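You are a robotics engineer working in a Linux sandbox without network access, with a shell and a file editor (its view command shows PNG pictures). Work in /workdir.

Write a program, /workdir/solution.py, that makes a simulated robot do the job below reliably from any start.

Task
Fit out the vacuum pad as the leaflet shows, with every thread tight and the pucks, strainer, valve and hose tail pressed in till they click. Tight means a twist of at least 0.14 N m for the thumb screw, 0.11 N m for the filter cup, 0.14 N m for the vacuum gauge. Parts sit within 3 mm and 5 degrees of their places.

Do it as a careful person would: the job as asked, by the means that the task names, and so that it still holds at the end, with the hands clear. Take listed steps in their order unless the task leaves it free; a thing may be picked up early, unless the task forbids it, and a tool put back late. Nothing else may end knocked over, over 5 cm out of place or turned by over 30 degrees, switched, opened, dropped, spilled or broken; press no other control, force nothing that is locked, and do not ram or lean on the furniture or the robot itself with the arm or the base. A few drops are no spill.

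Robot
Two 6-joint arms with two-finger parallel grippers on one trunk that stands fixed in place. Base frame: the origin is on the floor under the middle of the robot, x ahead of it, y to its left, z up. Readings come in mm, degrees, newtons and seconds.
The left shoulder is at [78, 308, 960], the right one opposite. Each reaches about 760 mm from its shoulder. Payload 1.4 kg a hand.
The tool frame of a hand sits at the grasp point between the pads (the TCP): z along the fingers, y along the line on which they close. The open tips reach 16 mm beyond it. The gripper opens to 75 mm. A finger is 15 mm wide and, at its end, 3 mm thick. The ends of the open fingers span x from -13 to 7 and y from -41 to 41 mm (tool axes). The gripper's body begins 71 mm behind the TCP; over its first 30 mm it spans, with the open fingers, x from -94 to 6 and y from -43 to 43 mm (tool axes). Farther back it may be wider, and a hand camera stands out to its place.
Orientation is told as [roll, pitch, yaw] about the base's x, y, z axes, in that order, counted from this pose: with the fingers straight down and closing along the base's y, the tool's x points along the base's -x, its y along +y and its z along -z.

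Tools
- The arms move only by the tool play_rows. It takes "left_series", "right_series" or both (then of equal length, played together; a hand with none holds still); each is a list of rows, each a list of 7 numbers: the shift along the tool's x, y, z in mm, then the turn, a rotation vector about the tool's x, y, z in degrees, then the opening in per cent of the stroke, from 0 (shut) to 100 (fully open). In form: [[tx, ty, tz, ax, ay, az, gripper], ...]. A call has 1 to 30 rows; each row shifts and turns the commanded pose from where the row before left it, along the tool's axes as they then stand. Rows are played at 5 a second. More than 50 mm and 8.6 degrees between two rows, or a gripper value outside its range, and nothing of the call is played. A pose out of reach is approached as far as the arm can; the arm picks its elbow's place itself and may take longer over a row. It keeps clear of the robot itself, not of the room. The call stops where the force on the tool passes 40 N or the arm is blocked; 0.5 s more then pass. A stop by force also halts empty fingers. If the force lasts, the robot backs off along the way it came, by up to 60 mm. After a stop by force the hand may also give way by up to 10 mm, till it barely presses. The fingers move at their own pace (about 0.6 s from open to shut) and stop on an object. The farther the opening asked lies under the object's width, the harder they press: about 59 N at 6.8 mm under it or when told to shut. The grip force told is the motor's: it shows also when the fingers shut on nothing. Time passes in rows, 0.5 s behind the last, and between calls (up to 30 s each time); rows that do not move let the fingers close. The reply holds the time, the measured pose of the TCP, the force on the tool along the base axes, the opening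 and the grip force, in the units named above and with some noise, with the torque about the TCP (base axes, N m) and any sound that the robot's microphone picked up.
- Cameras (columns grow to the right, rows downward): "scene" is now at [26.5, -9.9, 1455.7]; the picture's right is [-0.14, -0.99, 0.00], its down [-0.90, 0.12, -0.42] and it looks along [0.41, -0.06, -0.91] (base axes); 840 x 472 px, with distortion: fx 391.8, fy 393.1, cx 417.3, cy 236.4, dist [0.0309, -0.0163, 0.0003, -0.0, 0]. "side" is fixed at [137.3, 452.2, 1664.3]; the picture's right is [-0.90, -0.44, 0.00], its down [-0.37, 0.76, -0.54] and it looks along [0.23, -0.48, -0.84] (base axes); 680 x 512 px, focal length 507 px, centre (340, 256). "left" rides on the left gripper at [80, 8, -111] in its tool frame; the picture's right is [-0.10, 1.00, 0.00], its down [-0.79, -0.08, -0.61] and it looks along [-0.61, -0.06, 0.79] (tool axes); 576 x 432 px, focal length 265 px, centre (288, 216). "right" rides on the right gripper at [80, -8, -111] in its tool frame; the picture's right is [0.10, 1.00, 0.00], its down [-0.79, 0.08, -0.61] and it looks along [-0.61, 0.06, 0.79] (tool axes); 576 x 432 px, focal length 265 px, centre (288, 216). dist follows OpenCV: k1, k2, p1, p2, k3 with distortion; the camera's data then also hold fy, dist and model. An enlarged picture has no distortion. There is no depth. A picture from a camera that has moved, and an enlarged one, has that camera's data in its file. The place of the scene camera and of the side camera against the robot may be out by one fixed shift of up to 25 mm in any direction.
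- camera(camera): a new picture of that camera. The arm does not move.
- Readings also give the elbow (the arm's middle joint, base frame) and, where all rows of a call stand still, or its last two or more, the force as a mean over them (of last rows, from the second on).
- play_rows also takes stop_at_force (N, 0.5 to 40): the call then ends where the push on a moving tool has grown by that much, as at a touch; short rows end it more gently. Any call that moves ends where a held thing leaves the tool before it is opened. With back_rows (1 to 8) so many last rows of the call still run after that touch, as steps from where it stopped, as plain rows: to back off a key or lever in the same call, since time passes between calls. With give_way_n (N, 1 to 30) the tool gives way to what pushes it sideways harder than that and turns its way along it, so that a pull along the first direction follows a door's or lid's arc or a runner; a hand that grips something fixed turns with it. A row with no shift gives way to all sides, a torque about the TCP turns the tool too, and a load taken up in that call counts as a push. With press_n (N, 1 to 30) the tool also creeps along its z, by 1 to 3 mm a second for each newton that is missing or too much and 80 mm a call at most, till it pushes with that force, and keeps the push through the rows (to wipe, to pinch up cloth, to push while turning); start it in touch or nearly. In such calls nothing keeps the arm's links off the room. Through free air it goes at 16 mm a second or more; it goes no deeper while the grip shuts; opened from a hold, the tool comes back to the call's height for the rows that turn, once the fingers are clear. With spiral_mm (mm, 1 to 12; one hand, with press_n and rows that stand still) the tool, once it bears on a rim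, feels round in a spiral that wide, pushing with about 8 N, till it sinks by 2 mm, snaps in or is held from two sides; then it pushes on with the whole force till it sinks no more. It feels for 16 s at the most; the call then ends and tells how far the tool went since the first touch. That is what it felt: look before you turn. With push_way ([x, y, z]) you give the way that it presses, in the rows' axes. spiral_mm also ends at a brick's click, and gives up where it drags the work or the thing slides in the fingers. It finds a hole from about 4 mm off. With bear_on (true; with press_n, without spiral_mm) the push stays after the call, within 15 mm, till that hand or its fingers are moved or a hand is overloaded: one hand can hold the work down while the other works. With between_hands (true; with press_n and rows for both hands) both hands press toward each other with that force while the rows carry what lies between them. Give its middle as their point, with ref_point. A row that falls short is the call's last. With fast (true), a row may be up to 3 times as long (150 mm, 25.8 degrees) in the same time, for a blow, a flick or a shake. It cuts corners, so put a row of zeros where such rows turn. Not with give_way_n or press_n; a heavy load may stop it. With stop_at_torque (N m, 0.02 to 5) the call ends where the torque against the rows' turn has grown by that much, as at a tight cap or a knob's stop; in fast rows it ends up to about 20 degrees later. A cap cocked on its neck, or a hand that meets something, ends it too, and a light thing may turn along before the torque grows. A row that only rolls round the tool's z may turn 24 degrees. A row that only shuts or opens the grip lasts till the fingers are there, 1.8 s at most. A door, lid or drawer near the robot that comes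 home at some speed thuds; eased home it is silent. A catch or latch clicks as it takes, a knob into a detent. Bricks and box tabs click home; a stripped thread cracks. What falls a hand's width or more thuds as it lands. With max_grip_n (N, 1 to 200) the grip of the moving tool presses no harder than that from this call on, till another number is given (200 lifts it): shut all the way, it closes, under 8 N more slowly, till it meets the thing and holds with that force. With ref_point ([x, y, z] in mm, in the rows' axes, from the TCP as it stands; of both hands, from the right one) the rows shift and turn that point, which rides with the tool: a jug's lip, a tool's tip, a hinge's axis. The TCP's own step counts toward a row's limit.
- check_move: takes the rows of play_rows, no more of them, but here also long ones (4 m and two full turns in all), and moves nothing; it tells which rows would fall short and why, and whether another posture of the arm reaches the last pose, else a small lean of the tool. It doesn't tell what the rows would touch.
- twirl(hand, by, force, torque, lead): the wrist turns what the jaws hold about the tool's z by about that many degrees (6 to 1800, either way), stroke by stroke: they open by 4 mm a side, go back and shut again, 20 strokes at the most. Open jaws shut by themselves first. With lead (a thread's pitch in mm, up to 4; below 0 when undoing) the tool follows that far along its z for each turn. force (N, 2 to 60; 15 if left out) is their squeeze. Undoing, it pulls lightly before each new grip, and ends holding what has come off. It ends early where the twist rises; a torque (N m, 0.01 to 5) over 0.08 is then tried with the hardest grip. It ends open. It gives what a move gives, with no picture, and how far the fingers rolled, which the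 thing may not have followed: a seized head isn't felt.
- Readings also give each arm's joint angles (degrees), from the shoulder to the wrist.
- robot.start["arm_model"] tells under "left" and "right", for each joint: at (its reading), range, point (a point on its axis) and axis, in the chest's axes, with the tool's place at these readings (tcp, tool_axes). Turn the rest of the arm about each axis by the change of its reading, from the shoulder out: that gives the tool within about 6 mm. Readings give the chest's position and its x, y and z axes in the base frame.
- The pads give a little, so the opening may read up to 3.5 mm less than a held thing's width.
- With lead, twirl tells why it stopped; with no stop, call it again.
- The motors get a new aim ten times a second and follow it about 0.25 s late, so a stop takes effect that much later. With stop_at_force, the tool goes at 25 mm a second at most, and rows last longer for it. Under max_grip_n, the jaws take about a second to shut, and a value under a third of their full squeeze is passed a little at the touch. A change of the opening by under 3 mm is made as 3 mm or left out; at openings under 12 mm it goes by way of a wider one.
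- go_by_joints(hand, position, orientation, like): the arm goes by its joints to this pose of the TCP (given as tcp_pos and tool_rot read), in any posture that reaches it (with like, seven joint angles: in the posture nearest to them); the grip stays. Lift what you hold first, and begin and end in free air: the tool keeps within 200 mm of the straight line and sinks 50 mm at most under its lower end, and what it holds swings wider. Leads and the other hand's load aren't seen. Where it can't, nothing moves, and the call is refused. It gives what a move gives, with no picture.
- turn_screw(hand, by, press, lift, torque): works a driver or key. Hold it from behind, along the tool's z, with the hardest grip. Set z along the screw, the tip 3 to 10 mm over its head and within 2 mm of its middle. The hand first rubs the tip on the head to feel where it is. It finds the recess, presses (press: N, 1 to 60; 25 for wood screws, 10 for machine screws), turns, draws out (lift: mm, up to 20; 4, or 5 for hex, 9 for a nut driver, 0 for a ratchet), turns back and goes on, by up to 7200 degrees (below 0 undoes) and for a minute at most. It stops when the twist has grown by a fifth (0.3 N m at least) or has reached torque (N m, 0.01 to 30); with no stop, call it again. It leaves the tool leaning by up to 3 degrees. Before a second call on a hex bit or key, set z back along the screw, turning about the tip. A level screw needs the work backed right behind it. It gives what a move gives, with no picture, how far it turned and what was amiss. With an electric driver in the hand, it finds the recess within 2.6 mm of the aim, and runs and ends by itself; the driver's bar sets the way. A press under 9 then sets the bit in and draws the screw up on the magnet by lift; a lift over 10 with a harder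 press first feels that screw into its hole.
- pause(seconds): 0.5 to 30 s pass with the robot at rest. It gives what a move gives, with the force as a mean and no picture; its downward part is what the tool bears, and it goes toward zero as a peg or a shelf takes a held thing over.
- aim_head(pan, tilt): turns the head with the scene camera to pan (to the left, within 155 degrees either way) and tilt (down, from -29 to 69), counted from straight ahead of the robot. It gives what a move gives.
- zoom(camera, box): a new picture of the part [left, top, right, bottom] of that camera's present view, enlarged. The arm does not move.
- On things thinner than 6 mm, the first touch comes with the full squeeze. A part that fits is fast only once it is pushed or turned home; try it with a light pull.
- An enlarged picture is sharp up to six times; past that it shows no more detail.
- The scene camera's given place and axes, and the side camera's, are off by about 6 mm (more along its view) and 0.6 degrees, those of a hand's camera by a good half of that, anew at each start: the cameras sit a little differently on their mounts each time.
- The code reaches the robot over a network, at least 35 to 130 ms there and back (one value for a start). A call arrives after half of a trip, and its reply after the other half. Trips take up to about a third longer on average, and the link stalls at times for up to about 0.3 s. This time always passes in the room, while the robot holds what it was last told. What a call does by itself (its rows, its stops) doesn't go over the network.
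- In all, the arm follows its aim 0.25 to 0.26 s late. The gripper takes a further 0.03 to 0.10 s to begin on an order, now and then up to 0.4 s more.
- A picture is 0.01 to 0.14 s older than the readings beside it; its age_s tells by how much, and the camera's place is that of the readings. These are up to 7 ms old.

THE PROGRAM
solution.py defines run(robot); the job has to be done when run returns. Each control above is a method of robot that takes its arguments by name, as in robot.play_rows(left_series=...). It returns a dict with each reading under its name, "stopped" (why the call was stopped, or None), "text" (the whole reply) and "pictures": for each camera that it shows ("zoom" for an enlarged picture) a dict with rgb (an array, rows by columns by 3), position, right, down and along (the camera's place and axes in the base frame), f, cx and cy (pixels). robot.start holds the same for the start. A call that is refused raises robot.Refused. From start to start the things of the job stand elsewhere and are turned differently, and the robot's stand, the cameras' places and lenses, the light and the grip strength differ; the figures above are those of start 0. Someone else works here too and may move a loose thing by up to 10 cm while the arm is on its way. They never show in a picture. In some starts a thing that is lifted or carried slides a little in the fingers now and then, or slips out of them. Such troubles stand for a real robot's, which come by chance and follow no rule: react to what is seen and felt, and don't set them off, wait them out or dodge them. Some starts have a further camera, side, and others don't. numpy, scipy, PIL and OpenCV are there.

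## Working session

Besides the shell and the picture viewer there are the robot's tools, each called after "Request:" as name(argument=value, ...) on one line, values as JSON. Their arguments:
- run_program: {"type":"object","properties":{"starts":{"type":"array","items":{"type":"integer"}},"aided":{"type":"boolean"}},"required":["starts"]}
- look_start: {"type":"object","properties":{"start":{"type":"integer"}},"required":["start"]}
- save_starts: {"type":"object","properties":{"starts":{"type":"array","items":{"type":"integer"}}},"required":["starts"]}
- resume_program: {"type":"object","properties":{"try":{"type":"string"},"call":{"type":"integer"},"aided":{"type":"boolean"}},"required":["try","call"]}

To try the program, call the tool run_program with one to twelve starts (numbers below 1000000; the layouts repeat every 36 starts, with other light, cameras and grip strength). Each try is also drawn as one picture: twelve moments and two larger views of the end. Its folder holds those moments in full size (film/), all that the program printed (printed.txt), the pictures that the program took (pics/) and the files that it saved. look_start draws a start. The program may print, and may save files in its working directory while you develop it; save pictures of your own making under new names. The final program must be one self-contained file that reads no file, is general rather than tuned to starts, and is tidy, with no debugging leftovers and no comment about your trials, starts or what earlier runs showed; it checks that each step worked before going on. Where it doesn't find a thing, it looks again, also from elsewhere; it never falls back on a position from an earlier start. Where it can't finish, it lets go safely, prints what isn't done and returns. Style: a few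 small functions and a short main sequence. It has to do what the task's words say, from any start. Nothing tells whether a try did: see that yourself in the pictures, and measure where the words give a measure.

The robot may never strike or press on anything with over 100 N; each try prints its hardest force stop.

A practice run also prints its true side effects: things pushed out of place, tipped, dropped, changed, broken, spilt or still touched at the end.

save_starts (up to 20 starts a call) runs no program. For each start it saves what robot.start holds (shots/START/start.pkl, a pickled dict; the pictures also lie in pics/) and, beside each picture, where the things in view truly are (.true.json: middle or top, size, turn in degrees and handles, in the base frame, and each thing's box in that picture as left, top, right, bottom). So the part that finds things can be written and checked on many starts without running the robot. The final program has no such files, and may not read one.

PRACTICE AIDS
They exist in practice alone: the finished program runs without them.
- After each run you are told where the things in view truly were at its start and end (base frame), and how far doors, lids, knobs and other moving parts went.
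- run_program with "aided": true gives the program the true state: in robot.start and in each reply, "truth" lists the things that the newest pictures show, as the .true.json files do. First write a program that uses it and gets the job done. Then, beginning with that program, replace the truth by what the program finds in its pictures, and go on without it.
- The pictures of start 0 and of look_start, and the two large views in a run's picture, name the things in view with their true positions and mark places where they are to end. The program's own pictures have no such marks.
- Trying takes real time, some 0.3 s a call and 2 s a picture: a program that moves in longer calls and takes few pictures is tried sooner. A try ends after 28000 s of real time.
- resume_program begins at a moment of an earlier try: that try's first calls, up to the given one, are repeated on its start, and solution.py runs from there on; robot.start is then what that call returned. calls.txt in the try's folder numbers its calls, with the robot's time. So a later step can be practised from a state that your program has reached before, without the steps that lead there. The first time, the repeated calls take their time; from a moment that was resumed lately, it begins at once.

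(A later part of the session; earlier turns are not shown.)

```bash
cd /workdir && wc -l src/*.py && cat src/a_geometry.py src/b_shapes.py
```

```text
   121 src/a_geometry.py
   254 src/b_shapes.py
   223 src/c_vision.py
   176 src/d_survey.py
   244 src/e_arm.py
   161 src/f_plan.py
   244 src/g_bench.py
   416 src/h_skills.py
    76 src/i_main.py
  1915 total
import collections
import functools
import itertools

import cv2
import numpy as np
from numpy.linalg import inv, norm
from scipy.linalg import block_diag
from scipy.optimize import least_squares
from scipy.spatial import ConvexHull
from scipy.spatial.transform import Rotation


class Trouble(Exception):
    """A step did not go as planned."""


def note(*words):  # DEBUG
    print(*[round(float(w), 2) if isinstance(w, (float, np.floating)) else w for w in words], file=LOG[0], flush=True)  # DEBUG
LOG = [None]; PROBE = [lambda *a: None]  # DEBUG
def shot(*args, **options): SHOT[0](*args, **options)  # DEBUG
SHOT = [lambda *args, **options: None]  # DEBUG
# ---------------------------------------------------------------- geometry (mm, degrees)

X, Y, Z = np.eye(3)
DOWN = np.diag([-1.0, 1, -1])


def unit(v):
    return v / np.maximum(norm(v, axis=-1, keepdims=True), 1e-9)


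def pose(place=(0, 0, 0), axes=np.eye(3)):
    """Homogeneous transforms from places and rotation matrices; both may be stacks."""
    place = np.asarray(place, float)
    T = np.zeros(np.broadcast_shapes(place.shape[:-1], axes.shape[:-2]) + (4, 4))
    T[..., :3, :3], T[..., :3, 3], T[..., 3, 3] = axes, place, 1
    return T


def turn(axis, angle=1.0):
    """Rotation by angle * |axis| degrees about the axis."""
    vector = np.asarray(angle, float)[..., None] * axis
    axes = Rotation.from_rotvec(vector.reshape(-1, 3), degrees=True).as_matrix()
    return pose(axes=axes.reshape(vector.shape + (3,)))


def rotvec(T):
    return Rotation.from_matrix(T[..., :3, :3]).as_rotvec(degrees=True)


def step(v):
    """The transform of a shift v[:3] and a rotation vector v[3:]."""
    return pose(v[:3]) @ turn(v[3:])


def gap(A, B):
    """The step that leads from pose A to pose B, in the axes of A."""
    D = inv(A) @ B
    return np.concatenate([D[..., :3, 3], rotvec(D)], -1)


def carry(T, points):
    return points @ np.swapaxes(T[..., :3, :3], -1, -2) + (T[..., None, :3, 3] if T.ndim > 2 else T[:3, 3])


def angle_between(a, b):
    return np.degrees(np.arccos(np.clip((unit(a) * unit(b)).sum(-1), -1, 1)))


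def swing(a, b):
    """The shortest rotation that lays direction a on direction b."""
    return turn(unit(np.cross(a, b) + 1e-7 * np.cross(a, [0.6, 0.8, 0.1])), angle_between(a, b))


def about(point, T):
    """T applied about a point instead of the origin."""
    return pose(point) @ T @ pose(-np.asarray(point, float))


def ease(share):
    return (1 - np.cos(np.pi * share)) / 2


# ---------------------------------------------------------------- arm kinematics

SIDES = {"left": -1, "right": 1}
SHOULDER, UPPER, FORE, CRANK, WRIST, TOOL = 20, 264, 245, 60, 74, np.array([44, 0, 166.4])
LOWEST, HIGHEST = np.array([-148, -88, 22, -88, 2, -118]), np.array([173, 118, 175, 88, 178, 118])


def arm_base(side):
    return np.array([60.0, -300 * side, 960])


def forward(side, q):
    """Tool poses for joint angles q[..., 6]."""
    q = np.moveaxis(q, -1, 0)
    return (pose(arm_base(side)) @ turn(Z, side * q[0]) @ pose(SHOULDER * X) @ turn(Y, q[1]) @ pose(UPPER * Z)
            @ turn(Y, q[2]) @ pose([-CRANK, 0, FORE]) @ turn(Y, q[3]) @ pose(WRIST * Z)
            @ turn(X, side * (q[4] - 90)) @ turn(Z, side * q[5]) @ pose(TOOL))


def inverse(side, T, offsets=0):
    """Elbow-up joint angles for tool poses, and their margin to the joint limits (below 0: out of reach)."""
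    wrist = T[..., :3, 3] - T[..., :3, :3] @ TOOL - arm_base(side)
    heading = np.arctan2(wrist[..., 1], wrist[..., 0])
    M = (turn(Z, -np.degrees(heading)) @ T)[..., :3, :3]
    pitch = np.arctan2(M[..., 0, 2], M[..., 2, 2]) % (2 * np.pi)
    out = np.hypot(wrist[..., 0], wrist[..., 1]) - SHOULDER - WRIST * np.sin(pitch)
    up, fore = wrist[..., 2] - WRIST * np.cos(pitch), np.hypot(FORE, CRANK)
    stretch = (out ** 2 + up ** 2 - UPPER ** 2 - fore ** 2) / (2 * UPPER * fore)
    bend = np.arccos(np.clip(stretch, -1, 1))
    lean = np.arctan2(out, up) - np.arctan2(fore * np.sin(bend), UPPER + fore * np.cos(bend))
    elbow = bend + np.arctan2(CRANK, FORE)
    q = np.degrees(np.stack([side * heading, lean, elbow, pitch - lean - elbow,
                             np.pi / 2 - side * np.arcsin(np.clip(M[..., 1, 2], -1, 1)),
                             side * np.arctan2(M[..., 1, 0], M[..., 1, 1])], -1)) - offsets
    return q, np.minimum(q - LOWEST, HIGHEST - q).min(-1) - 100 * np.maximum(stretch - 1, 0)


# ---------------------------------------------------------------- shapes of the things

def box(material, xs, ys, zs):
    return material, np.array(list(itertools.product(xs, ys, zs)), float)


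def lathe(material, profile, at=np.eye(4), sides=32):
    """A convex piece turned about z from a profile of (radius, height) pairs."""
    around = turn(Z, np.arange(sides) * 360 / sides)[:, :3, 0]
    return material, carry(at, np.vstack([r * around + z * Z for r, z in profile]))


def drum(material, radius, low, high, chamfer=0.0, **options):
    profile = [(radius - chamfer, low), (radius, low + chamfer), (radius, high - chamfer), (radius - chamfer, high)]
    return lathe(material, sorted(set(profile)), **options)


def hole(material, x, y, z, radius):
    """A round mark on a level face; it runs clockwise, as the material lies outside."""
    return material, np.array([x, y, z]) + radius * turn(Z, np.arange(20) * -18)[:, :3, 0]


def frame(material, x, y, z, way):
    """A rectangular mark on a level face, with the material inside (way 1) or outside (way -1)."""
    return material, np.array([[x, y, z], [-x, y, z], [-x, -y, z], [x, -y, z]], float)[::way]


def skin(corners, spacing):
    """Points spread over the surface of a convex piece."""
    points = []
    for triangle in corners[ConvexHull(corners).simplices]:
        n = int(norm(triangle - np.roll(triangle, 1, 0), axis=1).max() / spacing) + 1
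        points += [np.array([i, j, n - i - j]) / n @ triangle for i in range(n + 1) for j in range(n + 1 - i)]
    points = np.vstack([corners, points])
    return points[np.unique(np.rint(points / spacing * 1.3), axis=0, return_index=True)[1]]


class Shape:
    """A rigid body made of convex pieces, with samples along its edges and marks."""

    def __init__(self, pieces, marks=(), spacing=1.5):
        self.pieces, self.planes, edges = pieces, [], []
        for material, corners in pieces:
            hull = ConvexHull(corners)
            self.planes.append(np.unique(hull.equations.round(5), axis=0))
            for face, others in enumerate(hull.neighbors):
                for k, other in enumerate(others):
                    a, b = hull.equations[[face, other], :3]
                    if face < other and a @ b < 0.9999:
                        edges.append((material, *corners[np.delete(hull.simplices[face], k)], a, b, a + b))
        for material, line in marks:
            edges += [(material, p, q, Z, Z, np.cross(q - p, Z)) for p, q in zip(line, np.roll(line, -1, 0))]
        material, start, end, face_a, face_b, outward = (np.array(column) for column in zip(*edges))
        length = norm(end - start, axis=1)
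        count = np.ceil(length / spacing).astype(int)
        edge, part = np.repeat(np.arange(len(count)), count), np.concatenate([(np.arange(n) + 0.5) / n for n in count])
        self.points = start[edge] + (end - start)[edge] * part[:, None]
        self.material, self.length = material[edge], (length / count)[edge]
        self.tangent, self.outward = unit(end - start)[edge], unit(outward)[edge]
        self.face_a, self.face_b = face_a[edge], face_b[edge]
        bend = (self.face_a * self.face_b).sum(1)
        self.drawn = (bend < 0.3) | (bend > 0.9999)
        self.rim = ~self.drawn & (bend < 0.75) & (np.maximum(abs(self.face_a[:, 2]), abs(self.face_b[:, 2])) > 0.99)
        self.holes = np.reshape([line.mean(0) for _, line in marks if len(line) > 4], (-1, 3))
        self.corners = np.vstack([corners for _, corners in pieces])
        self.middle = (self.corners.min(0) + self.corners.max(0)) / 2
        self.radius = norm(self.corners - self.middle, axis=1).max()
        self.skin = np.vstack([skin(corners, 5 * spacing) for _, corners in pieces])

    def blocks(self, points, eye):
        """Which of the points this shape hides from the eye (both in its own frame)."""
        hidden, ray = np.zeros(len(points), bool), eye - points
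        for (material, _), planes in zip(self.pieces, self.planes):
            if material != "clear":
                height, climb = points @ planes[:, :3].T + planes[:, 3] + 0.06, ray @ planes[:, :3].T
                cross = -height / np.where(climb == 0, 1e-9, climb)
                hidden |= np.where(climb < 0, cross, 0).max(1, initial=0) < np.where(climb < 0, 0.7, cross).min(1)
        return hidden


class Thing:
    def __init__(self, kind, T, shape=None):
        self.kind, self.T, self.shape = kind, T, shape or SHAPES[kind]

    def middle(self):
        return carry(self.T, self.shape.middle)

    def hides(self, points, eye):
        back = inv(self.T)
        return self.shape.blocks(carry(back, points), carry(back, eye))

    def outline(self, eye, others=(), rims=False):
        """Indices of the edge samples that show from the eye, with or without the soft rims of round faces."""
        shape, own_eye = self.shape, carry(inv(self.T), eye)
        a, b = (((own_eye - shape.points) * face).sum(1) > 0 for face in (shape.face_a, shape.face_b))
        index = np.flatnonzero((a != b) | (a & b & shape.drawn) | (rims & shape.rim & (a & b | (shape.material == "clear"))))
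        index = index[~shape.blocks(shape.points[index], own_eye)]
        for other in others:
            index = index[~other.hides(carry(self.T, shape.points[index]), eye)]
        return index


PUCK_HOLES = list(itertools.product((38, -38), (27, -27)))
BOARD = box("pine", (-140, 140), (-115, 115), (0, 18))
PLATE = box("metal", (-89.3, 89.3), (-74.7, 74.7), (-17, 0))
SIDEWAYS = pose([0, 0, 8.5]) @ turn(X, -90)
SHAPES = {
    "pad": Shape([PLATE, box("wood", (-106, 134), (-183, 87), (-37, -17))],
                 [frame("metal", 81.6, 66.6, 0, -1), frame("metal", 68.4, 53.4, 0, 1), hole("metal", 0, 0, 0, 6)]
                 + [hole("metal", x, y, 0, 3.3) for x, y in PUCK_HOLES]
                 + [hole("wood", 114, y, -17, 4.5) for y in (-50, 50)]
                 + [hole("wood", x, -145, -17, 3) for x in (-40, 40)], spacing=3),
    "plate": Shape([PLATE], spacing=8),
    "left board": Shape([BOARD], [hole("pine", -110, y, 18, 3.6) for y in (75, 25, -25, -75)]
                        + [hole("pine", x, -90, 18, 4.6) for x in (-20, 80)], spacing=4),
    "right board": Shape([BOARD, drum("beech", 3.5, 18, 29, at=pose([-11, 81, 0]), sides=8)],
                         [hole("pine", -110, y, 18, r) for y, r in ((80, 4.6), (25, 6.2), (-30, 3.3), (-85, 3.3))]
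                         + [hole("pine", x, 80, 18, 4.6) for x in (-60, 100)], spacing=4),
    "leaflet": Shape([("paper", carry(turn(Y, 29), box("paper", (0, 2), (-217, 217), (0, 302))[1])),
                      box("paper", (15, 190), (-217, 217), (0, 3))], spacing=8),
    "manifold": Shape([box("metal", (-82, 82), (-18, 18), (0, 24)), box("metal", (-55, 55), (-48, -18), (0, 6)),
                       drum("brass", 14, 24, 30, 0.8, at=pose(-28 * X)), drum("brass", 3.5, 30, 41, 0.8, at=pose(-28 * X)),
                       drum("brass", 7, 18, 34, at=SIDEWAYS, sides=6), drum("brass", 2.5, 34, 46, 0.6, at=SIDEWAYS)],
                      [hole("metal", x, 0, 24, 4.6) for x in (-67, 22, 66.5)] + [hole("metal", x, -36, 6, 3.8) for x in (-40, 40)],
                      spacing=2.5),
    "screw": Shape([drum("black", 11, 20, 32, 0.8), drum("black", 6.5, 0, 20), drum("steel", 2.5, -14, 0, 0.6)]),
    "puck": Shape([drum("blue", 10, 0, 8, 0.8), drum("blue", 3, -9, 0, 0.6)]),
    "strainer": Shape([drum("bronze", 9.5, 0, 7, 0.8), drum("bronze", 5.5, -9, 0, 0.6)]),
    "long strip": Shape([box("black", (-81, 81), (-5.7, 5.7), (-6.1, 6.1))], spacing=2),
    "short strip": Shape([box("black", (-53, 53), (-5.7, 5.7), (-6.1, 6.1))], spacing=2),
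    "fence": Shape([box("beech", (-70, 70), (-7.6, 7.6), (0, 35.6))]
                   + [drum("beech", 4, -12, 0, 0.6, at=pose(x * X)) for x in (-50, 50)], spacing=2),
    "cartridge": Shape([drum("cream", 9, 0, 24, 0.5)], [hole("cream", 0, 0, 24, 4)]),
    "cup": Shape([drum("clear", 18, 0, 40, 0.5)]),
    "gauge": Shape([drum("black", 21, 11, 30, 1.8), drum("brass", 7, 0, 11, sides=6), drum("brass", 4, -11, 0, 0.6)],
                   [hole("black", 0, 0, 30, 19.2), ("paper", hole("paper", 0, 0, 30, 19.2)[1][::-1])]),
    "hose tail": Shape([drum("brass", 7.5, 0, 14, 0.8), drum("brass", 4.2, 14, 32.5, 0.8), drum("brass", 4, -11, 0, 0.6)]),
    "valve": Shape([drum("red", 10, 18, 28, 1.2), drum("brass", 8, 0, 18, 0.6), drum("brass", 4, -11, 0, 0.6)]),
}

# how many there are, what gives them away, the size of such a patch, the quality of a sure match, tilts at which they lie
Part = collections.namedtuple("Part", "count clues patch sure rests")
PARTS = {
    "manifold": Part(1, ["brass"], 14, 0.62, []),
    "fence": Part(1, ["beech"], 30, 0.72, []),
    "puck": Part(4, ["blue"], 10, 0.7, [51, 90]),
    "valve": Part(1, ["red"], 8, 0.55, [80, 90]),
    "long strip": Part(2, ["black"], 10, 0.8, []),
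    "short strip": Part(2, ["black"], 10, 0.76, []),
    "gauge": Part(1, ["whiter", "black"], 30, 0.52, [54, 90]),
    "screw": Part(2, ["black"], 14, 0.62, [78, 90]),
    "strainer": Part(1, ["bronze"], 10, 0.72, [64, 90]),
    "hose tail": Part(1, ["brass"], 8, 0.62, [75, 90, 105]),
    "cartridge": Part(1, ["whiter"], 12, 0.6, [90]),
    "cup": Part(1, ["greener"], 30, 0.5, [90]),
}
WEIGHTS = {"manifold": 4.6}  # newtons

FINGER = [(16, -6, 3), (-12, -32, 7), (-42, -60, 17), (-58, -103, 22), (-71, -103, 22)]  # z, back edge, thickness


def finger_pieces(way, swell):
    rings = [box("dark", (back - swell, 6 + swell), (-way * swell / 2, way * (thick + swell)), (z,))[1] for z, back, thick in FINGER]
    return [("dark", np.vstack(pair)) for pair in zip(rings, rings[1:])]


FINGERS = {way: Shape(finger_pieces(way, 1.2), spacing=20) for way in (1, -1)}
PALM = [box("dark", (-106, 12), (-49, 49), (-121, -65)), box("dark", (-81, -7), (-38, 38), (-206, -109)),
        box("dark", (0, 108), (-30, 30), (-148, -100))]
FINGER_SKIN = np.vstack([skin(corners + [0, 0, extra], spacing)
                         for (_, corners), spacing, extra in zip(finger_pieces(1, 0), (6, 16, 30, 40), (0.7, 2, 5, 5))])
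PALM_SKIN = np.vstack([skin(corners, 36) for _, corners in PALM])


def hand_skin(*widths):
    """Points on a hand with its fingers at these widths, in the tool's frame."""
    return np.vstack([PALM_SKIN] + [(FINGER_SKIN + width / 2 * Y) * [1, way, 1] for width in widths for way in (1, -1)])


class Relief:
    """The height of the things over every square millimetre, also grown sideways by some margins."""

    CORNER, SIZE, MARGINS = np.array([0, -800]), np.array([1000, 1600]), (0, 1, 2, 4, 7)

    def __init__(self, things, table):
        self.table, height = table, np.full(self.SIZE, table, np.float32)
        height[:165] = 905  # the robot's stand
        self.holes = np.vstack([carry(thing.T, thing.shape.holes) for thing in things])
        for thing in things:
            for (_, corners), planes in zip(thing.shape.pieces, thing.shape.planes):
                corners = carry(thing.T, corners)[:, :2] - self.CORNER
                (x0, y0), (x1, y1) = np.clip([corners.min(0), corners.max(0) + 1], 0, self.SIZE).astype(int)
                planes = planes @ inv(thing.T)
                cells = np.mgrid[x0:x1, y0:y1].transpose(1, 2, 0) + self.CORNER
                rising = planes[:, 2] > -1e-3
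                levels = -(cells @ planes[:, :2].T + planes[:, 3]) / np.where(rising, planes[:, 2].clip(1e-3), planes[:, 2])
                top, bottom = levels[..., rising].min(-1), levels[..., ~rising].max(-1)
                if thing.kind == "pad":
                    x, y, z = np.moveaxis(carry(inv(thing.T), np.dstack([cells, top])), -1, 0)
                    top -= 5 * (z > -1) * (abs(np.maximum(abs(x) - 75, abs(y) - 60)) < 6.6)  # the groove
                height[x0:x1, y0:y1] = np.maximum(height[x0:x1, y0:y1], np.where(top > bottom, top, 0))
        discs = [cv2.getStructuringElement(cv2.MORPH_ELLIPSE, (2 * r + 1,) * 2) for r in self.MARGINS]
        self.heights = np.stack([cv2.dilate(height, disc) for disc in discs], -1)
        self.floor = cv2.erode(height, discs[2])

    def cells(self, points):
        return tuple(np.moveaxis(np.clip(np.rint(points[..., :2]).astype(int) - self.CORNER, 0, self.SIZE - 1), -1, 0))

    def under(self, points):
        return self.heights[self.cells(points)]

    def depth(self, points):
        """How deep points lie in the things, not counting those that just graze a side."""
        return self.floor[self.cells(points)] - points[..., 2]

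    def rest(self, thing):
        """The pose in which a thing comes to rest when it is let down from about its present one."""
        T, points = thing.T, thing.shape.points[::2]
        if T[2, 2] > 0.9 and points[:, 2].min() < -8:
            near_hole = norm(carry(T, points)[:, None, :2] - self.holes[:, :2], axis=2).min(1) < 9
            points = points[(points[:, 2] > -0.1) | ~near_hole]
        for reach in 4, 2, 0.7, 0.3:
            tilts = np.mgrid[-3:4, -3:4, :1].reshape(3, -1).T * reach
            poses = about(carry(T, thing.shape.middle), turn(tilts)) @ T
            lifts = self.depth(carry(poses, points)).max(1)
            best = (lifts + 0.04 * norm(tilts, axis=1)).argmin()
            T = pose(lifts[best] * Z) @ poses[best]
        return T

    def sink(self, poses, points, eye):
        """The poses, each moved along the eye's line of sight to the lowest place that is free for its points."""
        placed = carry(poses, points)
        rays = placed.mean(1) - eye
        heights = self.table + np.array([0, 6, 12, 18, 20, 28, 37, 50])[:, None] - placed[..., 2].min(1)
        shifts = rays * (heights / rays[:, 2])[..., None]
        buried = (self.depth(placed + shifts[:, :, None]) > 1.5).mean(-1)
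        return pose(shifts[np.maximum(buried, 0.06).argmin(0), np.arange(len(poses))]) @ poses

    def bears(self, poses, points):
        """Whether, in each pose, the points rest on something on all sides of their middle."""
        placed = carry(poses, points)
        touching = placed[..., 2] < self.under(placed)[..., 3] + 4
        spans = (placed - placed.mean(1, keepdims=True)) @ turn(Z, np.arange(0, 360, 30))[:, :3, 0].T
        return ((spans > -8) & touching[..., None]).any(1).all(1)

    def room(self, poses, points):
        """For each pose, how many of the margins its points keep; 0 is a collision."""
        kept = []
        for chunk in np.array_split(poses, len(poses) // 500 + 1):
            placed = carry(chunk, points)
            kept.append((placed[..., 2:] > self.under(placed)).all(1).sum(1))
        return np.concatenate(kept)
```

```bash
cd /workdir && cat src/e_arm.py src/f_plan.py
```

```text
# ---------------------------------------------------------------- the arms

# joint offsets, displacement of the base, displacement of the camera, sag under gravity
ERROR_SIZES = np.array([3, 3, 3, 3, 3, 5] + [8, 8, 8, 0.8, 0.8, 0.8] + [3, 3, 4, 0.4, 0.4, 0.4] + [0.6] * 4)
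LAGS = np.outer([-1, 1], [0.2, 0.7, 0.6, 0.42, 0.4, 0.42])  # degrees by which each joint trails, going down and going up
STIFFNESS = np.array([80, 80, 80, 10, 10, 10])  # N m per radian


class Link:
    """The robot, with its latest readings."""

    def __init__(self, robot):
        self.robot, self.reply, self.clicks = robot, robot.start, 0

    def call(self, control, **arguments):
        try:
            reply = getattr(self.robot, control)(**arguments)
        except self.robot.Refused as refusal:
            raise Trouble(f"{control} was refused: {refusal}") from refusal
        if "left_tcp_pos" in reply:
            self.reply = reply
            self.clicks += "snap" in reply["text"]
            for line in reply["text"].split("\n"):  # DEBUG
                if "heard" in line: note("   <<", line)  # DEBUG
        return reply

    def zoom(self, camera, middle, width, size):
        """An enlarged picture about a pixel, kept within a picture of that size."""
        extent = np.minimum(np.rint(width * size / size[0]), size)
        corner = np.rint(np.clip(middle - extent / 2, 0, size - extent))
        return self.call("zoom", camera=camera, box=[int(k) for k in (*corner, *(corner + extent))])["pictures"]["zoom"]


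class Hand:
    """One arm, with a model of how its true pose differs from its readings."""

    def __init__(self, link, name):
        self.link, self.name, self.side = link, name, SIDES[name]
        self.forget()
        self.white, self.opening = np.full(3, 200.0), 75.0
        self.lags = LAGS.copy()
        self.wanted = self.way = np.zeros(6)  # the joint angles that the last move was to end at, and their way there
        self.aim, self.anchored, self.parked = self.read_pose(), False, False
        self.held = self.hold = self.width = None  # the thing in the fingers, its pose in the tool's frame, its width
        self.source = None  # the tool's pose as it took that thing
        self.lens = view_of(link.robot.start["pictures"][name])
        s = self.side
        axes = np.array([[0.0973 * s, -0.7875, -0.6086], [0.9952, 0.0768 * s, 0.0597 * s], [0, -0.6116, 0.7912]])
        self.mount = pose([80.5, -8 * s, -111], Rotation.from_matrix(axes).as_matrix())

    def forget(self):
        self.errors, self.sightings = np.zeros(len(ERROR_SIZES)), []

    def reading(self, what):
        return self.link.reply[f"{self.name}_{what}"]

    def joints(self):
        return np.delete(self.reading("joint angles"), 2)

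    def read_pose(self):
        axes = Rotation.from_euler("xyz", self.reading("tool_rot"), degrees=True).as_matrix()
        return pose(self.reading("tcp_pos"), axes @ DOWN)

    def truly(self, read, errors=None):
        """The true tool pose for a pose as read."""
        errors = self.errors if errors is None else errors
        q = inverse(self.side, read)[0]
        upper, fore, hand = np.moveaxis(np.sin(np.radians(np.cumsum(q[..., 1:4], -1))), -1, 0)
        zero, (a, b, c, d) = 0 * upper, errors[18:]
        sag = np.stack([zero, a * (upper + 0.6 * fore), b * fore, c * hand, d * np.cos(np.radians(q[..., 4])), zero], -1)
        return self.base(errors) @ forward(self.side, q + errors[:6] + sag) @ inv(forward(self.side, q)) @ read

    def base(self, errors):
        return about([430, 0, 780], step(errors[6:12]))

    def as_read(self, true):
        read = true
        for _ in range(4):
            read = read @ inv(self.truly(read)) @ true
        return read

    def reach(self, true):
        """Joint readings for true tool poses, and their margin to the limits."""
        a, b = self.errors[18:20]
        return inverse(self.side, inv(self.base(self.errors)) @ true, self.errors[:6] + [0, 1.2 * a, b, 0, 0, 0])

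    def pose(self):
        return self.truly(self.read_pose())

    def camera_mount(self, errors=None):
        return self.mount @ step((self.errors if errors is None else errors)[12:18])

    def learn(self, seen):
        """Refit the error model, given the camera's true pose at the present readings."""
        self.sightings.append((self.read_pose(), seen))
        reads, cameras = (np.array(column) for column in zip(*self.sightings))

        def misfit(x):
            errors = x * ERROR_SIZES
            apart = gap(self.truly(reads, errors) @ self.camera_mount(errors), cameras)
            return np.concatenate([(apart / [0.6, 0.6, 0.5, 0.12, 0.12, 0.12]).ravel(), x])

        self.errors = least_squares(misfit, self.errors / ERROR_SIZES, loss="soft_l1", f_scale=2, max_nfev=15).x * ERROR_SIZES

    def fingers(self):
        return [Thing("finger", self.pose() @ pose(way * self.reading("grip_width") / 2 * Y), FINGERS[way]) for way in (1, -1)]

    def look(self, point=None, half=0):
        """A view from the hand's camera, enlarged to half mm around the point if one is given."""
        C = self.pose() @ self.camera_mount()
        if point is None:
            picture = self.link.call("camera", camera=self.name)["pictures"][self.name]
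        else:
            whole = View(self.lens.rgb, C, self.lens.focal, self.lens.centre)
            width = max(2 * half * whole.scale(point) * 1.4, whole.size[0] / 6)
            picture = self.link.zoom(self.name, whole.project(point), width, whole.size)
        view = view_of(picture, C)
        view.white = self.white
        return view

    def go(self, read):
        """Go to a pose (as read) by the joints, after which the commanded pose is known exactly."""
        angles = Rotation.from_matrix(read[:3, :3] @ DOWN).as_euler("xyz", degrees=True)
        reply = self.link.call("go_by_joints", hand=self.name, position=read[:3, 3].tolist(), orientation=angles.tolist(),
                               like=np.insert(inverse(self.side, read)[0], 2, 0).tolist())
        self.anchored, self.parked = not reply["stopped"], False
        self.aim = read if self.anchored else self.read_pose()

    def play(self, aims, openings=None, **options):
        """Command these poses (as read) one after the other, splitting steps that are too long for a row."""
        rows = []
        for aim, self.opening in zip(aims, [self.opening] * len(aims) if openings is None else openings):
            way = gap(self.aim, aim)
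            count = int(max(norm(way[:3]) / 49, norm(way[3:]) / 8.5) / (3 if options.get("fast") else 1)) + 1
            for target in [self.aim @ step(way * (k + 1) / count) for k in range(count)]:
                row = gap(self.aim, target)
                rows.append([*row[:3].round(1), *row[3:].round(2), min(100, self.opening / 0.75)])  # as fine as the robot takes it
                self.aim, self.parked = self.aim @ step(np.array(rows[-1][:6])), False
        for start in range(0, len(rows), 30):
            reply = self.link.call("play_rows", **{f"{self.name}_series": np.array(rows[start:start + 30]).tolist()}, **options)
            if reply["stopped"]:
                self.aim, self.anchored = self.read_pose(), False
                break
        if self.held is not None:
            self.held.T = self.pose() @ self.hold
        if reply["stopped"] and "torque" not in reply["stopped"]:
            raise Trouble(reply["stopped"])
        return reply

    def lead(self, poses, push=(0, 0, 0)):
        """Commands for true poses that lead each joint by its friction and by what it gives under the push (N)."""
        reads = self.as_read(poses)
        q = inverse(self.side, reads)[0]
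        motion = np.diff(np.vstack([self.joints(), q]), axis=0)
        for k in range(1, len(q)):
            motion[k] += 0.6 * motion[k - 1]
        tips = forward(self.side, q[:, None] + np.vstack([np.zeros(6), np.eye(6) * 0.01]))[..., :3, 3]
        levers = (tips[:, 1:] - tips[:, :1]) / np.radians(0.01) / 1000
        weight = WEIGHTS.get(self.held.kind, 0) if self.held else 0
        way = np.clip(motion / 0.25, -1, 1)
        self.wanted, self.way = q[-1], way[-1]
        ahead = self.lags[0] + (self.lags[1] - self.lags[0]) * (1 + way) / 2
        ahead += np.degrees((levers * (push + weight * Z)[..., None, :]).sum(-1) / STIFFNESS)
        return forward(self.side, q + ahead) @ inv(forward(self.side, q)) @ reads

    def follow(self, poses, push=(0, 0, 0), rest=1, **options):
        aims = self.lead(np.array(poses), push)
        return self.play(np.concatenate([aims] + [aims[-1:]] * rest), **options)

    def line(self, target, pace=25, turning=7.5, **options):
        """Go straight to a true pose with at most pace mm and turning degrees to a row."""
        here = self.pose()
        way = gap(here, target)
        count = int(max(norm(way[:3]) / pace, norm(way[3:]) / turning)) + 1
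        shares = np.arange(1, count + 1)[:, None] / count
        return self.follow(here @ pose(shares * way[:3]) @ turn(shares * way[3:]), **options)

    def adapt(self):
        """After a move through free air, correct the lags by what the joints have fallen short."""
        short = self.wanted - inverse(self.side, self.read_pose())[0]
        if abs(short).max() < 1.5:
            self.lags += 0.15 * short.clip(-0.6, 0.6) * (np.outer([-1, 1], self.way) > 0.9)
            self.lags = self.lags.clip(LAGS - 0.6, LAGS + 0.6)

    def settle(self, target, tolerance=1.5):
        """Come down on a true pose from just above it, and again if the joints' friction leaves the tool off it."""
        aim = target
        for _ in range(4):
            self.line(hover(aim, 10), 12, rest=0)
            self.line(aim, 3)
            left = (target - self.pose())[:3, 3]
            note("  settle", left)  # DEBUG
            if left[2] < -3.5:
                break
            self.adapt()
            if norm(left) < tolerance:
                break
            aim = pose(0.4 * left) @ aim

    def grip(self, opening, force=200):
        """Open or shut the fingers; returns how wide they then are."""
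        self.play([self.aim], [opening], max_grip_n=force)
        return self.reading("grip_width")

    def travel(self, target, relief, opening=None):
        """Swing to a true pose along the joints, raised as far as the things on the way call for."""
        ends = inverse(self.side, np.array([self.read_pose(), self.as_read(target)]))[0]
        points = hand_skin(self.opening)
        if self.held:
            points = np.vstack([points, carry(self.hold, self.held.shape.skin)])

        def raised(shares, angles):
            q = ends[0] + np.outer(shares, ends[1] - ends[0]) + np.outer(angles, [0, -1, 0, 1, 0, 0])
            return forward(self.side, np.clip(q, LOWEST + 2, HIGHEST - 2))

        for angle in range(0, 40, 2):
            placed = carry(self.truly(raised(np.linspace(0, 1, 50), [angle])), points)
            if (placed[..., 2] - relief.under(placed)[..., -1]).min() > 10:
                break
        across = int(2 + (abs(ends[1] - ends[0]) / [8, 8, 8, 13, 13, 15]).max())
        ramp = ease(np.arange(1, angle // 3 + 2) / (angle // 3 + 1)) * angle if angle else []
        shares = [0] * len(ramp) + [*ease(np.arange(1, across + 1) / across)] + [1] * len(ramp)
        angles = [*ramp] + [angle] * across + [angle - a for a in ramp]
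        self.opening = self.opening if opening is None else opening
        self.follow(self.truly(raised(shares, angles)), fast=True)
        if not self.anchored or norm(gap(self.read_pose(), self.aim)[:3]) > 12:
            note("anchor", self.anchored, gap(self.read_pose(), self.aim), self.link.reply["text"][:150] * self.anchored)  # DEBUG
            self.go(self.aim)
        if norm(gap(self.read_pose(), self.aim)[:3]) > 25:
            self.anchored = False
            raise Trouble(f"the {self.name} arm did not get to its aim")
        self.adapt()

    def park(self, relief=None):
        """Move out of the head camera's view."""
        place = pose([150, -480 * self.side, 1000], DOWN)
        if not self.parked:
            if relief:
                self.travel(self.truly(place), relief)
            else:
                self.go(place)
            self.parked = True


# ---------------------------------------------------------------- choosing grasps

HOVER = 45  # how far above a grasp the hand arrives and leaves
RESTAGE = 10  # the cost of setting a part down to take it anew, on the scale of the costs below
ROOM_COSTS = np.array([np.inf, 9, 5, 2.5, 1, 0])
SPINS, HALF_TURNS = turn(Z, np.arange(0, 360, 15)), turn(np.vstack([np.zeros(3), Z, X, Y]), 180)
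ROUND = {  # heights and widths at which the fingers may close on the round parts, the best first
    "puck": [(4, 20), (-6, 6)], "strainer": [(3.5, 19), (-6, 11)], "screw": [(26, 22), (8, 13)], "gauge": [(21, 42)],
    "hose tail": [(7, 15), (25, 8.4)], "valve": [(23, 20), (8, 16)], "cartridge": [(17, 18)], "cup": [(28, 36)],
}
Grasp = collections.namedtuple("Grasp", "cost hand tool width opening")
Grips = collections.namedtuple("Grips", "T width cost")  # tool poses in a part's frame


def symmetries(kind):
    if kind == "cartridge":
        return np.vstack([SPINS, SPINS @ about(12 * Z, turn(X, 180))])
    return SPINS if kind in ROUND else HALF_TURNS[:{"manifold": 1, "fence": 2}.get(kind, 4)]


def waists(kind):
    """Where the fingers may close on a part: a frame whose y is their way, the width, a cost, the pitches about y."""
    shape, around, above = SHAPES[kind], np.arange(-180, 180, 10), np.arange(-50, 51, 10)
    if kind in ROUND:
        return ([(pose(height * Z), width, rank, around) for rank, (height, width) in enumerate(ROUND[kind])]
                + [(T, np.ptp(shape.corners[:, 2]), 5, [90]) for T in pose(shape.middle) @ turn(X, [90, -90])])
    if kind == "manifold":
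        return [(pose([x, 0, 18]) @ T, 36, abs(x) / 15, above) for x in (-32, -20, 18, 30) for T in HALF_TURNS[:2]]
    if kind == "fence":
        return [(pose([x, 0, 27]), 16, abs(x) / 20, above) for x in range(-50, 51, 25)]
    places = shape.radius * np.array([-0.6, -0.3, 0, 0.3, 0.6])
    return [(pose(x * X) @ turn(X, roll) @ pose(2.5 * Z), width, abs(x) / 15, above)
            for x in places for roll, width in ((0, 12), (90, 13))]


@functools.cache
def grips_for(kind):
    """The grips on a part in which the fingers touch nothing of it but the waist."""
    found, profile = [], np.array(FINGER[::-1]).T
    for (frame, width, cost, pitches), (depth, risk), aside in itertools.product(
            waists(kind), ((2, 3), (4, 1), (7, 0.2), (11, 0)), (-3, 0, 3)):
        for T in frame @ turn(Y, pitches) @ pose(axes=DOWN) @ pose([aside, 0, depth - 16]):
            x, y, z = carry(inv(T), SHAPES[kind].skin).T
            if not ((z < 18) & (x < 8) & (x > np.interp(z, *profile[:2]) - 2) & (abs(y) > width / 2 + 0.5)).any():
                found.append((T, width, cost + risk + abs(aside) / 3))
    return Grips(*map(np.array, zip(*found)))


def hover(tools, height=HOVER):
    """Tool poses drawn back upward in the plane of the fingers."""
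    across = tools[..., :3, 1]
    return pose(height * unit(Z - across * across[..., 2:])) @ tools


def tool_costs(hand, tools, widths, relief):
    """How awkward each tool pose is with the fingers at these widths; infinite where it can't be taken."""
    margin = np.minimum(hand.reach(tools)[1], hand.reach(hover(tools))[1] + 2)
    points, fine = hand_skin(*widths), np.flatnonzero(margin > 1)
    fine = fine[relief.room(tools[fine], points[ConvexHull(points).vertices[::2]]) > 0]
    costs = np.full(len(tools), np.inf)
    costs[fine] = ROOM_COSTS[relief.room(tools[fine], points)] + 14 / (margin[fine] + 1)
    return costs + (angle_between(tools[:, :3, 2], -Z) / 25) ** 2


def ways(hand, kind, grips, places, relief, slack, slant=0.36):
    """For each place of a part and each grip, the cost and the tool pose of the best way to have it there.

    The fingers open by slack, and their way may be out of level by slant."""
    held = symmetries(kind)[:, None] @ grips.T
    rise = np.tensordot(places[:, 2, :3], held[..., :3, 1:3], (1, 2))
    place, spin, grip = np.nonzero((abs(rise[..., 0]) < slant) & (rise[..., 1] < -0.3) & np.isfinite(grips.cost))
    costs = np.full(rise.shape[:3], np.inf)
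    for width in np.unique(grips.width[grip]):
        index = tuple(column[grips.width[grip] == width] for column in (place, spin, grip))
        tools = places[index[0]] @ held[index[1:]]
        costs[index] = tool_costs(hand, tools, (width, width + slack), relief) + 8 * abs(tools[:, 2, 1])
    return costs.min(1), lambda place, grip: places[place] @ held[costs[place, :, grip].argmin(), grip]


def levelled(thing):
    """A part's pose; a round one is spun about its axis until its y is level."""
    if thing.kind not in ROUND:
        return thing.T
    x, y, z = thing.T[:3, 2]
    return pose(thing.T[:3, 3]) @ turn(Z, np.degrees(np.arctan2(y, x))) @ turn(Y, np.degrees(np.arccos(min(z, 1))))


def lay_downs(kind):
    """Ways to set a part down: its attitude as the fingers open, the one it comes to rest in, and how far that is."""
    if "strip" in kind:
        return [(turn(X, roll), np.eye(4), abs(roll)) for roll in (0, 30, -30)]
    if kind not in ROUND:
        return [(np.eye(4), np.eye(4), 0)]
    rests = PARTS[kind].rests + [0] * (kind in ("cartridge", "cup"))
    return [(turn(Y, tilt), turn(Y, rest), abs(tilt - rest)) for rest in rests for tilt in {0, rest, rest + 12}]


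class Route:
    """The ways of a part to its goal, straight or by way of a free spot where it is taken anew."""

    def __init__(self, hands, kind, goal, relief, spots):
        self.hands, self.kind, self.goal, self.relief, self.spots = hands, kind, goal, relief, spots

    def straight(self, hand, grips):
        """For each grip the cost of ending at the goal, and a function that gives the tool pose there."""
        if self.goal is None:
            return np.full(len(grips.T), np.inf), None
        costs, tool = ways(hand, self.kind, grips, self.goal[None], self.relief, 7, 0.1)
        slant = angle_between(grips.T[:, :3, 2], -Z)
        grazing = angle_between(grips.T[:, :3, :3] @ hand.mount[:3, 3], Z) * (self.kind not in ("cartridge", "long strip", "short strip"))
        costs = costs[0] + (np.minimum(slant, 180 - slant) / 22) ** 2 + (np.maximum(grazing - 60, 0) / 12) ** 2
        return costs, lambda grip: tool(0, grip)

    def stops(self):
        """Poses in which the part may be set down, those it then rests in, and the cost of going on from there."""
        shape, grips, downs, rests, costs = SHAPES[self.kind], grips_for(self.kind), [], [], []
        moves = (pose(self.spots)[:, None] @ turn(Z, np.arange(0, 360, 30))).reshape(-1, 4, 4)
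        for *attitude, fall in lay_downs(self.kind):
            down, rest = (moves @ pose(-carry(T, shape.middle) * [1, 1, 0] - carry(T, shape.corners)[:, 2].min() * Z) @ T
                          for T in attitude)
            ground = self.relief.under(carry(rest, shape.skin)) - moves[:, None, 2, 3:]
            flat = (ground[..., -1].max(1) < 2) & ((ground[..., 0] > -2).mean(1) > 0.8)
            downs.append(pose(Z) @ down[flat]), rests.append(rest[flat]), costs.append(np.full(flat.sum(), fall / 6))
        downs, rests, costs = map(np.concatenate, (downs, rests, costs))
        unique, index = np.unique(rests.round(3), axis=0, return_inverse=True)
        onward = 3 * RESTAGE + angle_between(unique[:, :3, 2], Z) / 8 + norm(abs(unique[:, :2, 3]) - [370, 300], axis=1) / 40
        for hand in self.hands:
            ending = grips.cost + self.straight(hand, grips)[0]
            best = np.argsort(ending)[:90]
            wanted = Grips(grips.T[best], grips.width[best], ending[best])
            onward = np.minimum(onward, (ways(hand, self.kind, wanted, unique, self.relief, 12)[0] + wanted.cost).min(1))
        return downs, rests, RESTAGE + costs + onward[index.ravel()]

    def by_stop(self, hand, grips):
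        """For each grip the cost of the way by a stop, and a function that gives the tool pose and the rest there."""
        downs, rests, onward = self.stops
        costs, tool = ways(hand, self.kind, grips, downs, self.relief, 7, 0.9 if "strip" in self.kind else 0.36)
        costs = costs + onward[:, None]
        return costs.min(0, initial=np.inf), lambda grip: (tool(costs[:, grip].argmin(), grip), rests[costs[:, grip].argmin()])

    def grasp(self, thing, relief, random):
        """The best way to take a part up: its cost, the hand, the tool pose, the width and the opening; or None."""
        grips, place, starts = grips_for(self.kind), levelled(thing)[None], []
        for hand, slack in itertools.product(self.hands, (16, 7)):
            costs, tool = ways(hand, self.kind, grips, place, relief, slack)
            starts.append((hand, slack, costs[0] + grips.cost + 20 / slack + random.uniform(0, 0.6, len(grips.T)), tool))
        onward = {hand: self.straight(hand, grips)[0] for hand in self.hands}
        least = {hand: np.min([costs for other, _, costs, _ in starts if other is hand], 0) for hand in self.hands}
        direct = min((least[hand] + onward[hand]).min() for hand in self.hands)
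        for hand in self.hands:
            if least[hand].min() + RESTAGE + 8 < direct:
                best = np.argsort(least[hand] + 100 * np.maximum(least[hand] - least[hand].min() - 14, 0))[:120]
                wanted = Grips(grips.T[best], grips.width[best], least[hand][best])
                onward[hand][best] = np.minimum(onward[hand][best], self.by_stop(hand, wanted)[0])
        hand, slack, costs, tool = min(starts, key=lambda start: (start[2] + onward[start[0]]).min())
        grip = (costs + onward[hand]).argmin()
        cost, width = costs[grip] + onward[hand][grip], grips.width[grip]
        return Grasp(cost, hand, tool(0, grip), width, width + slack) if np.isfinite(cost) else None
```

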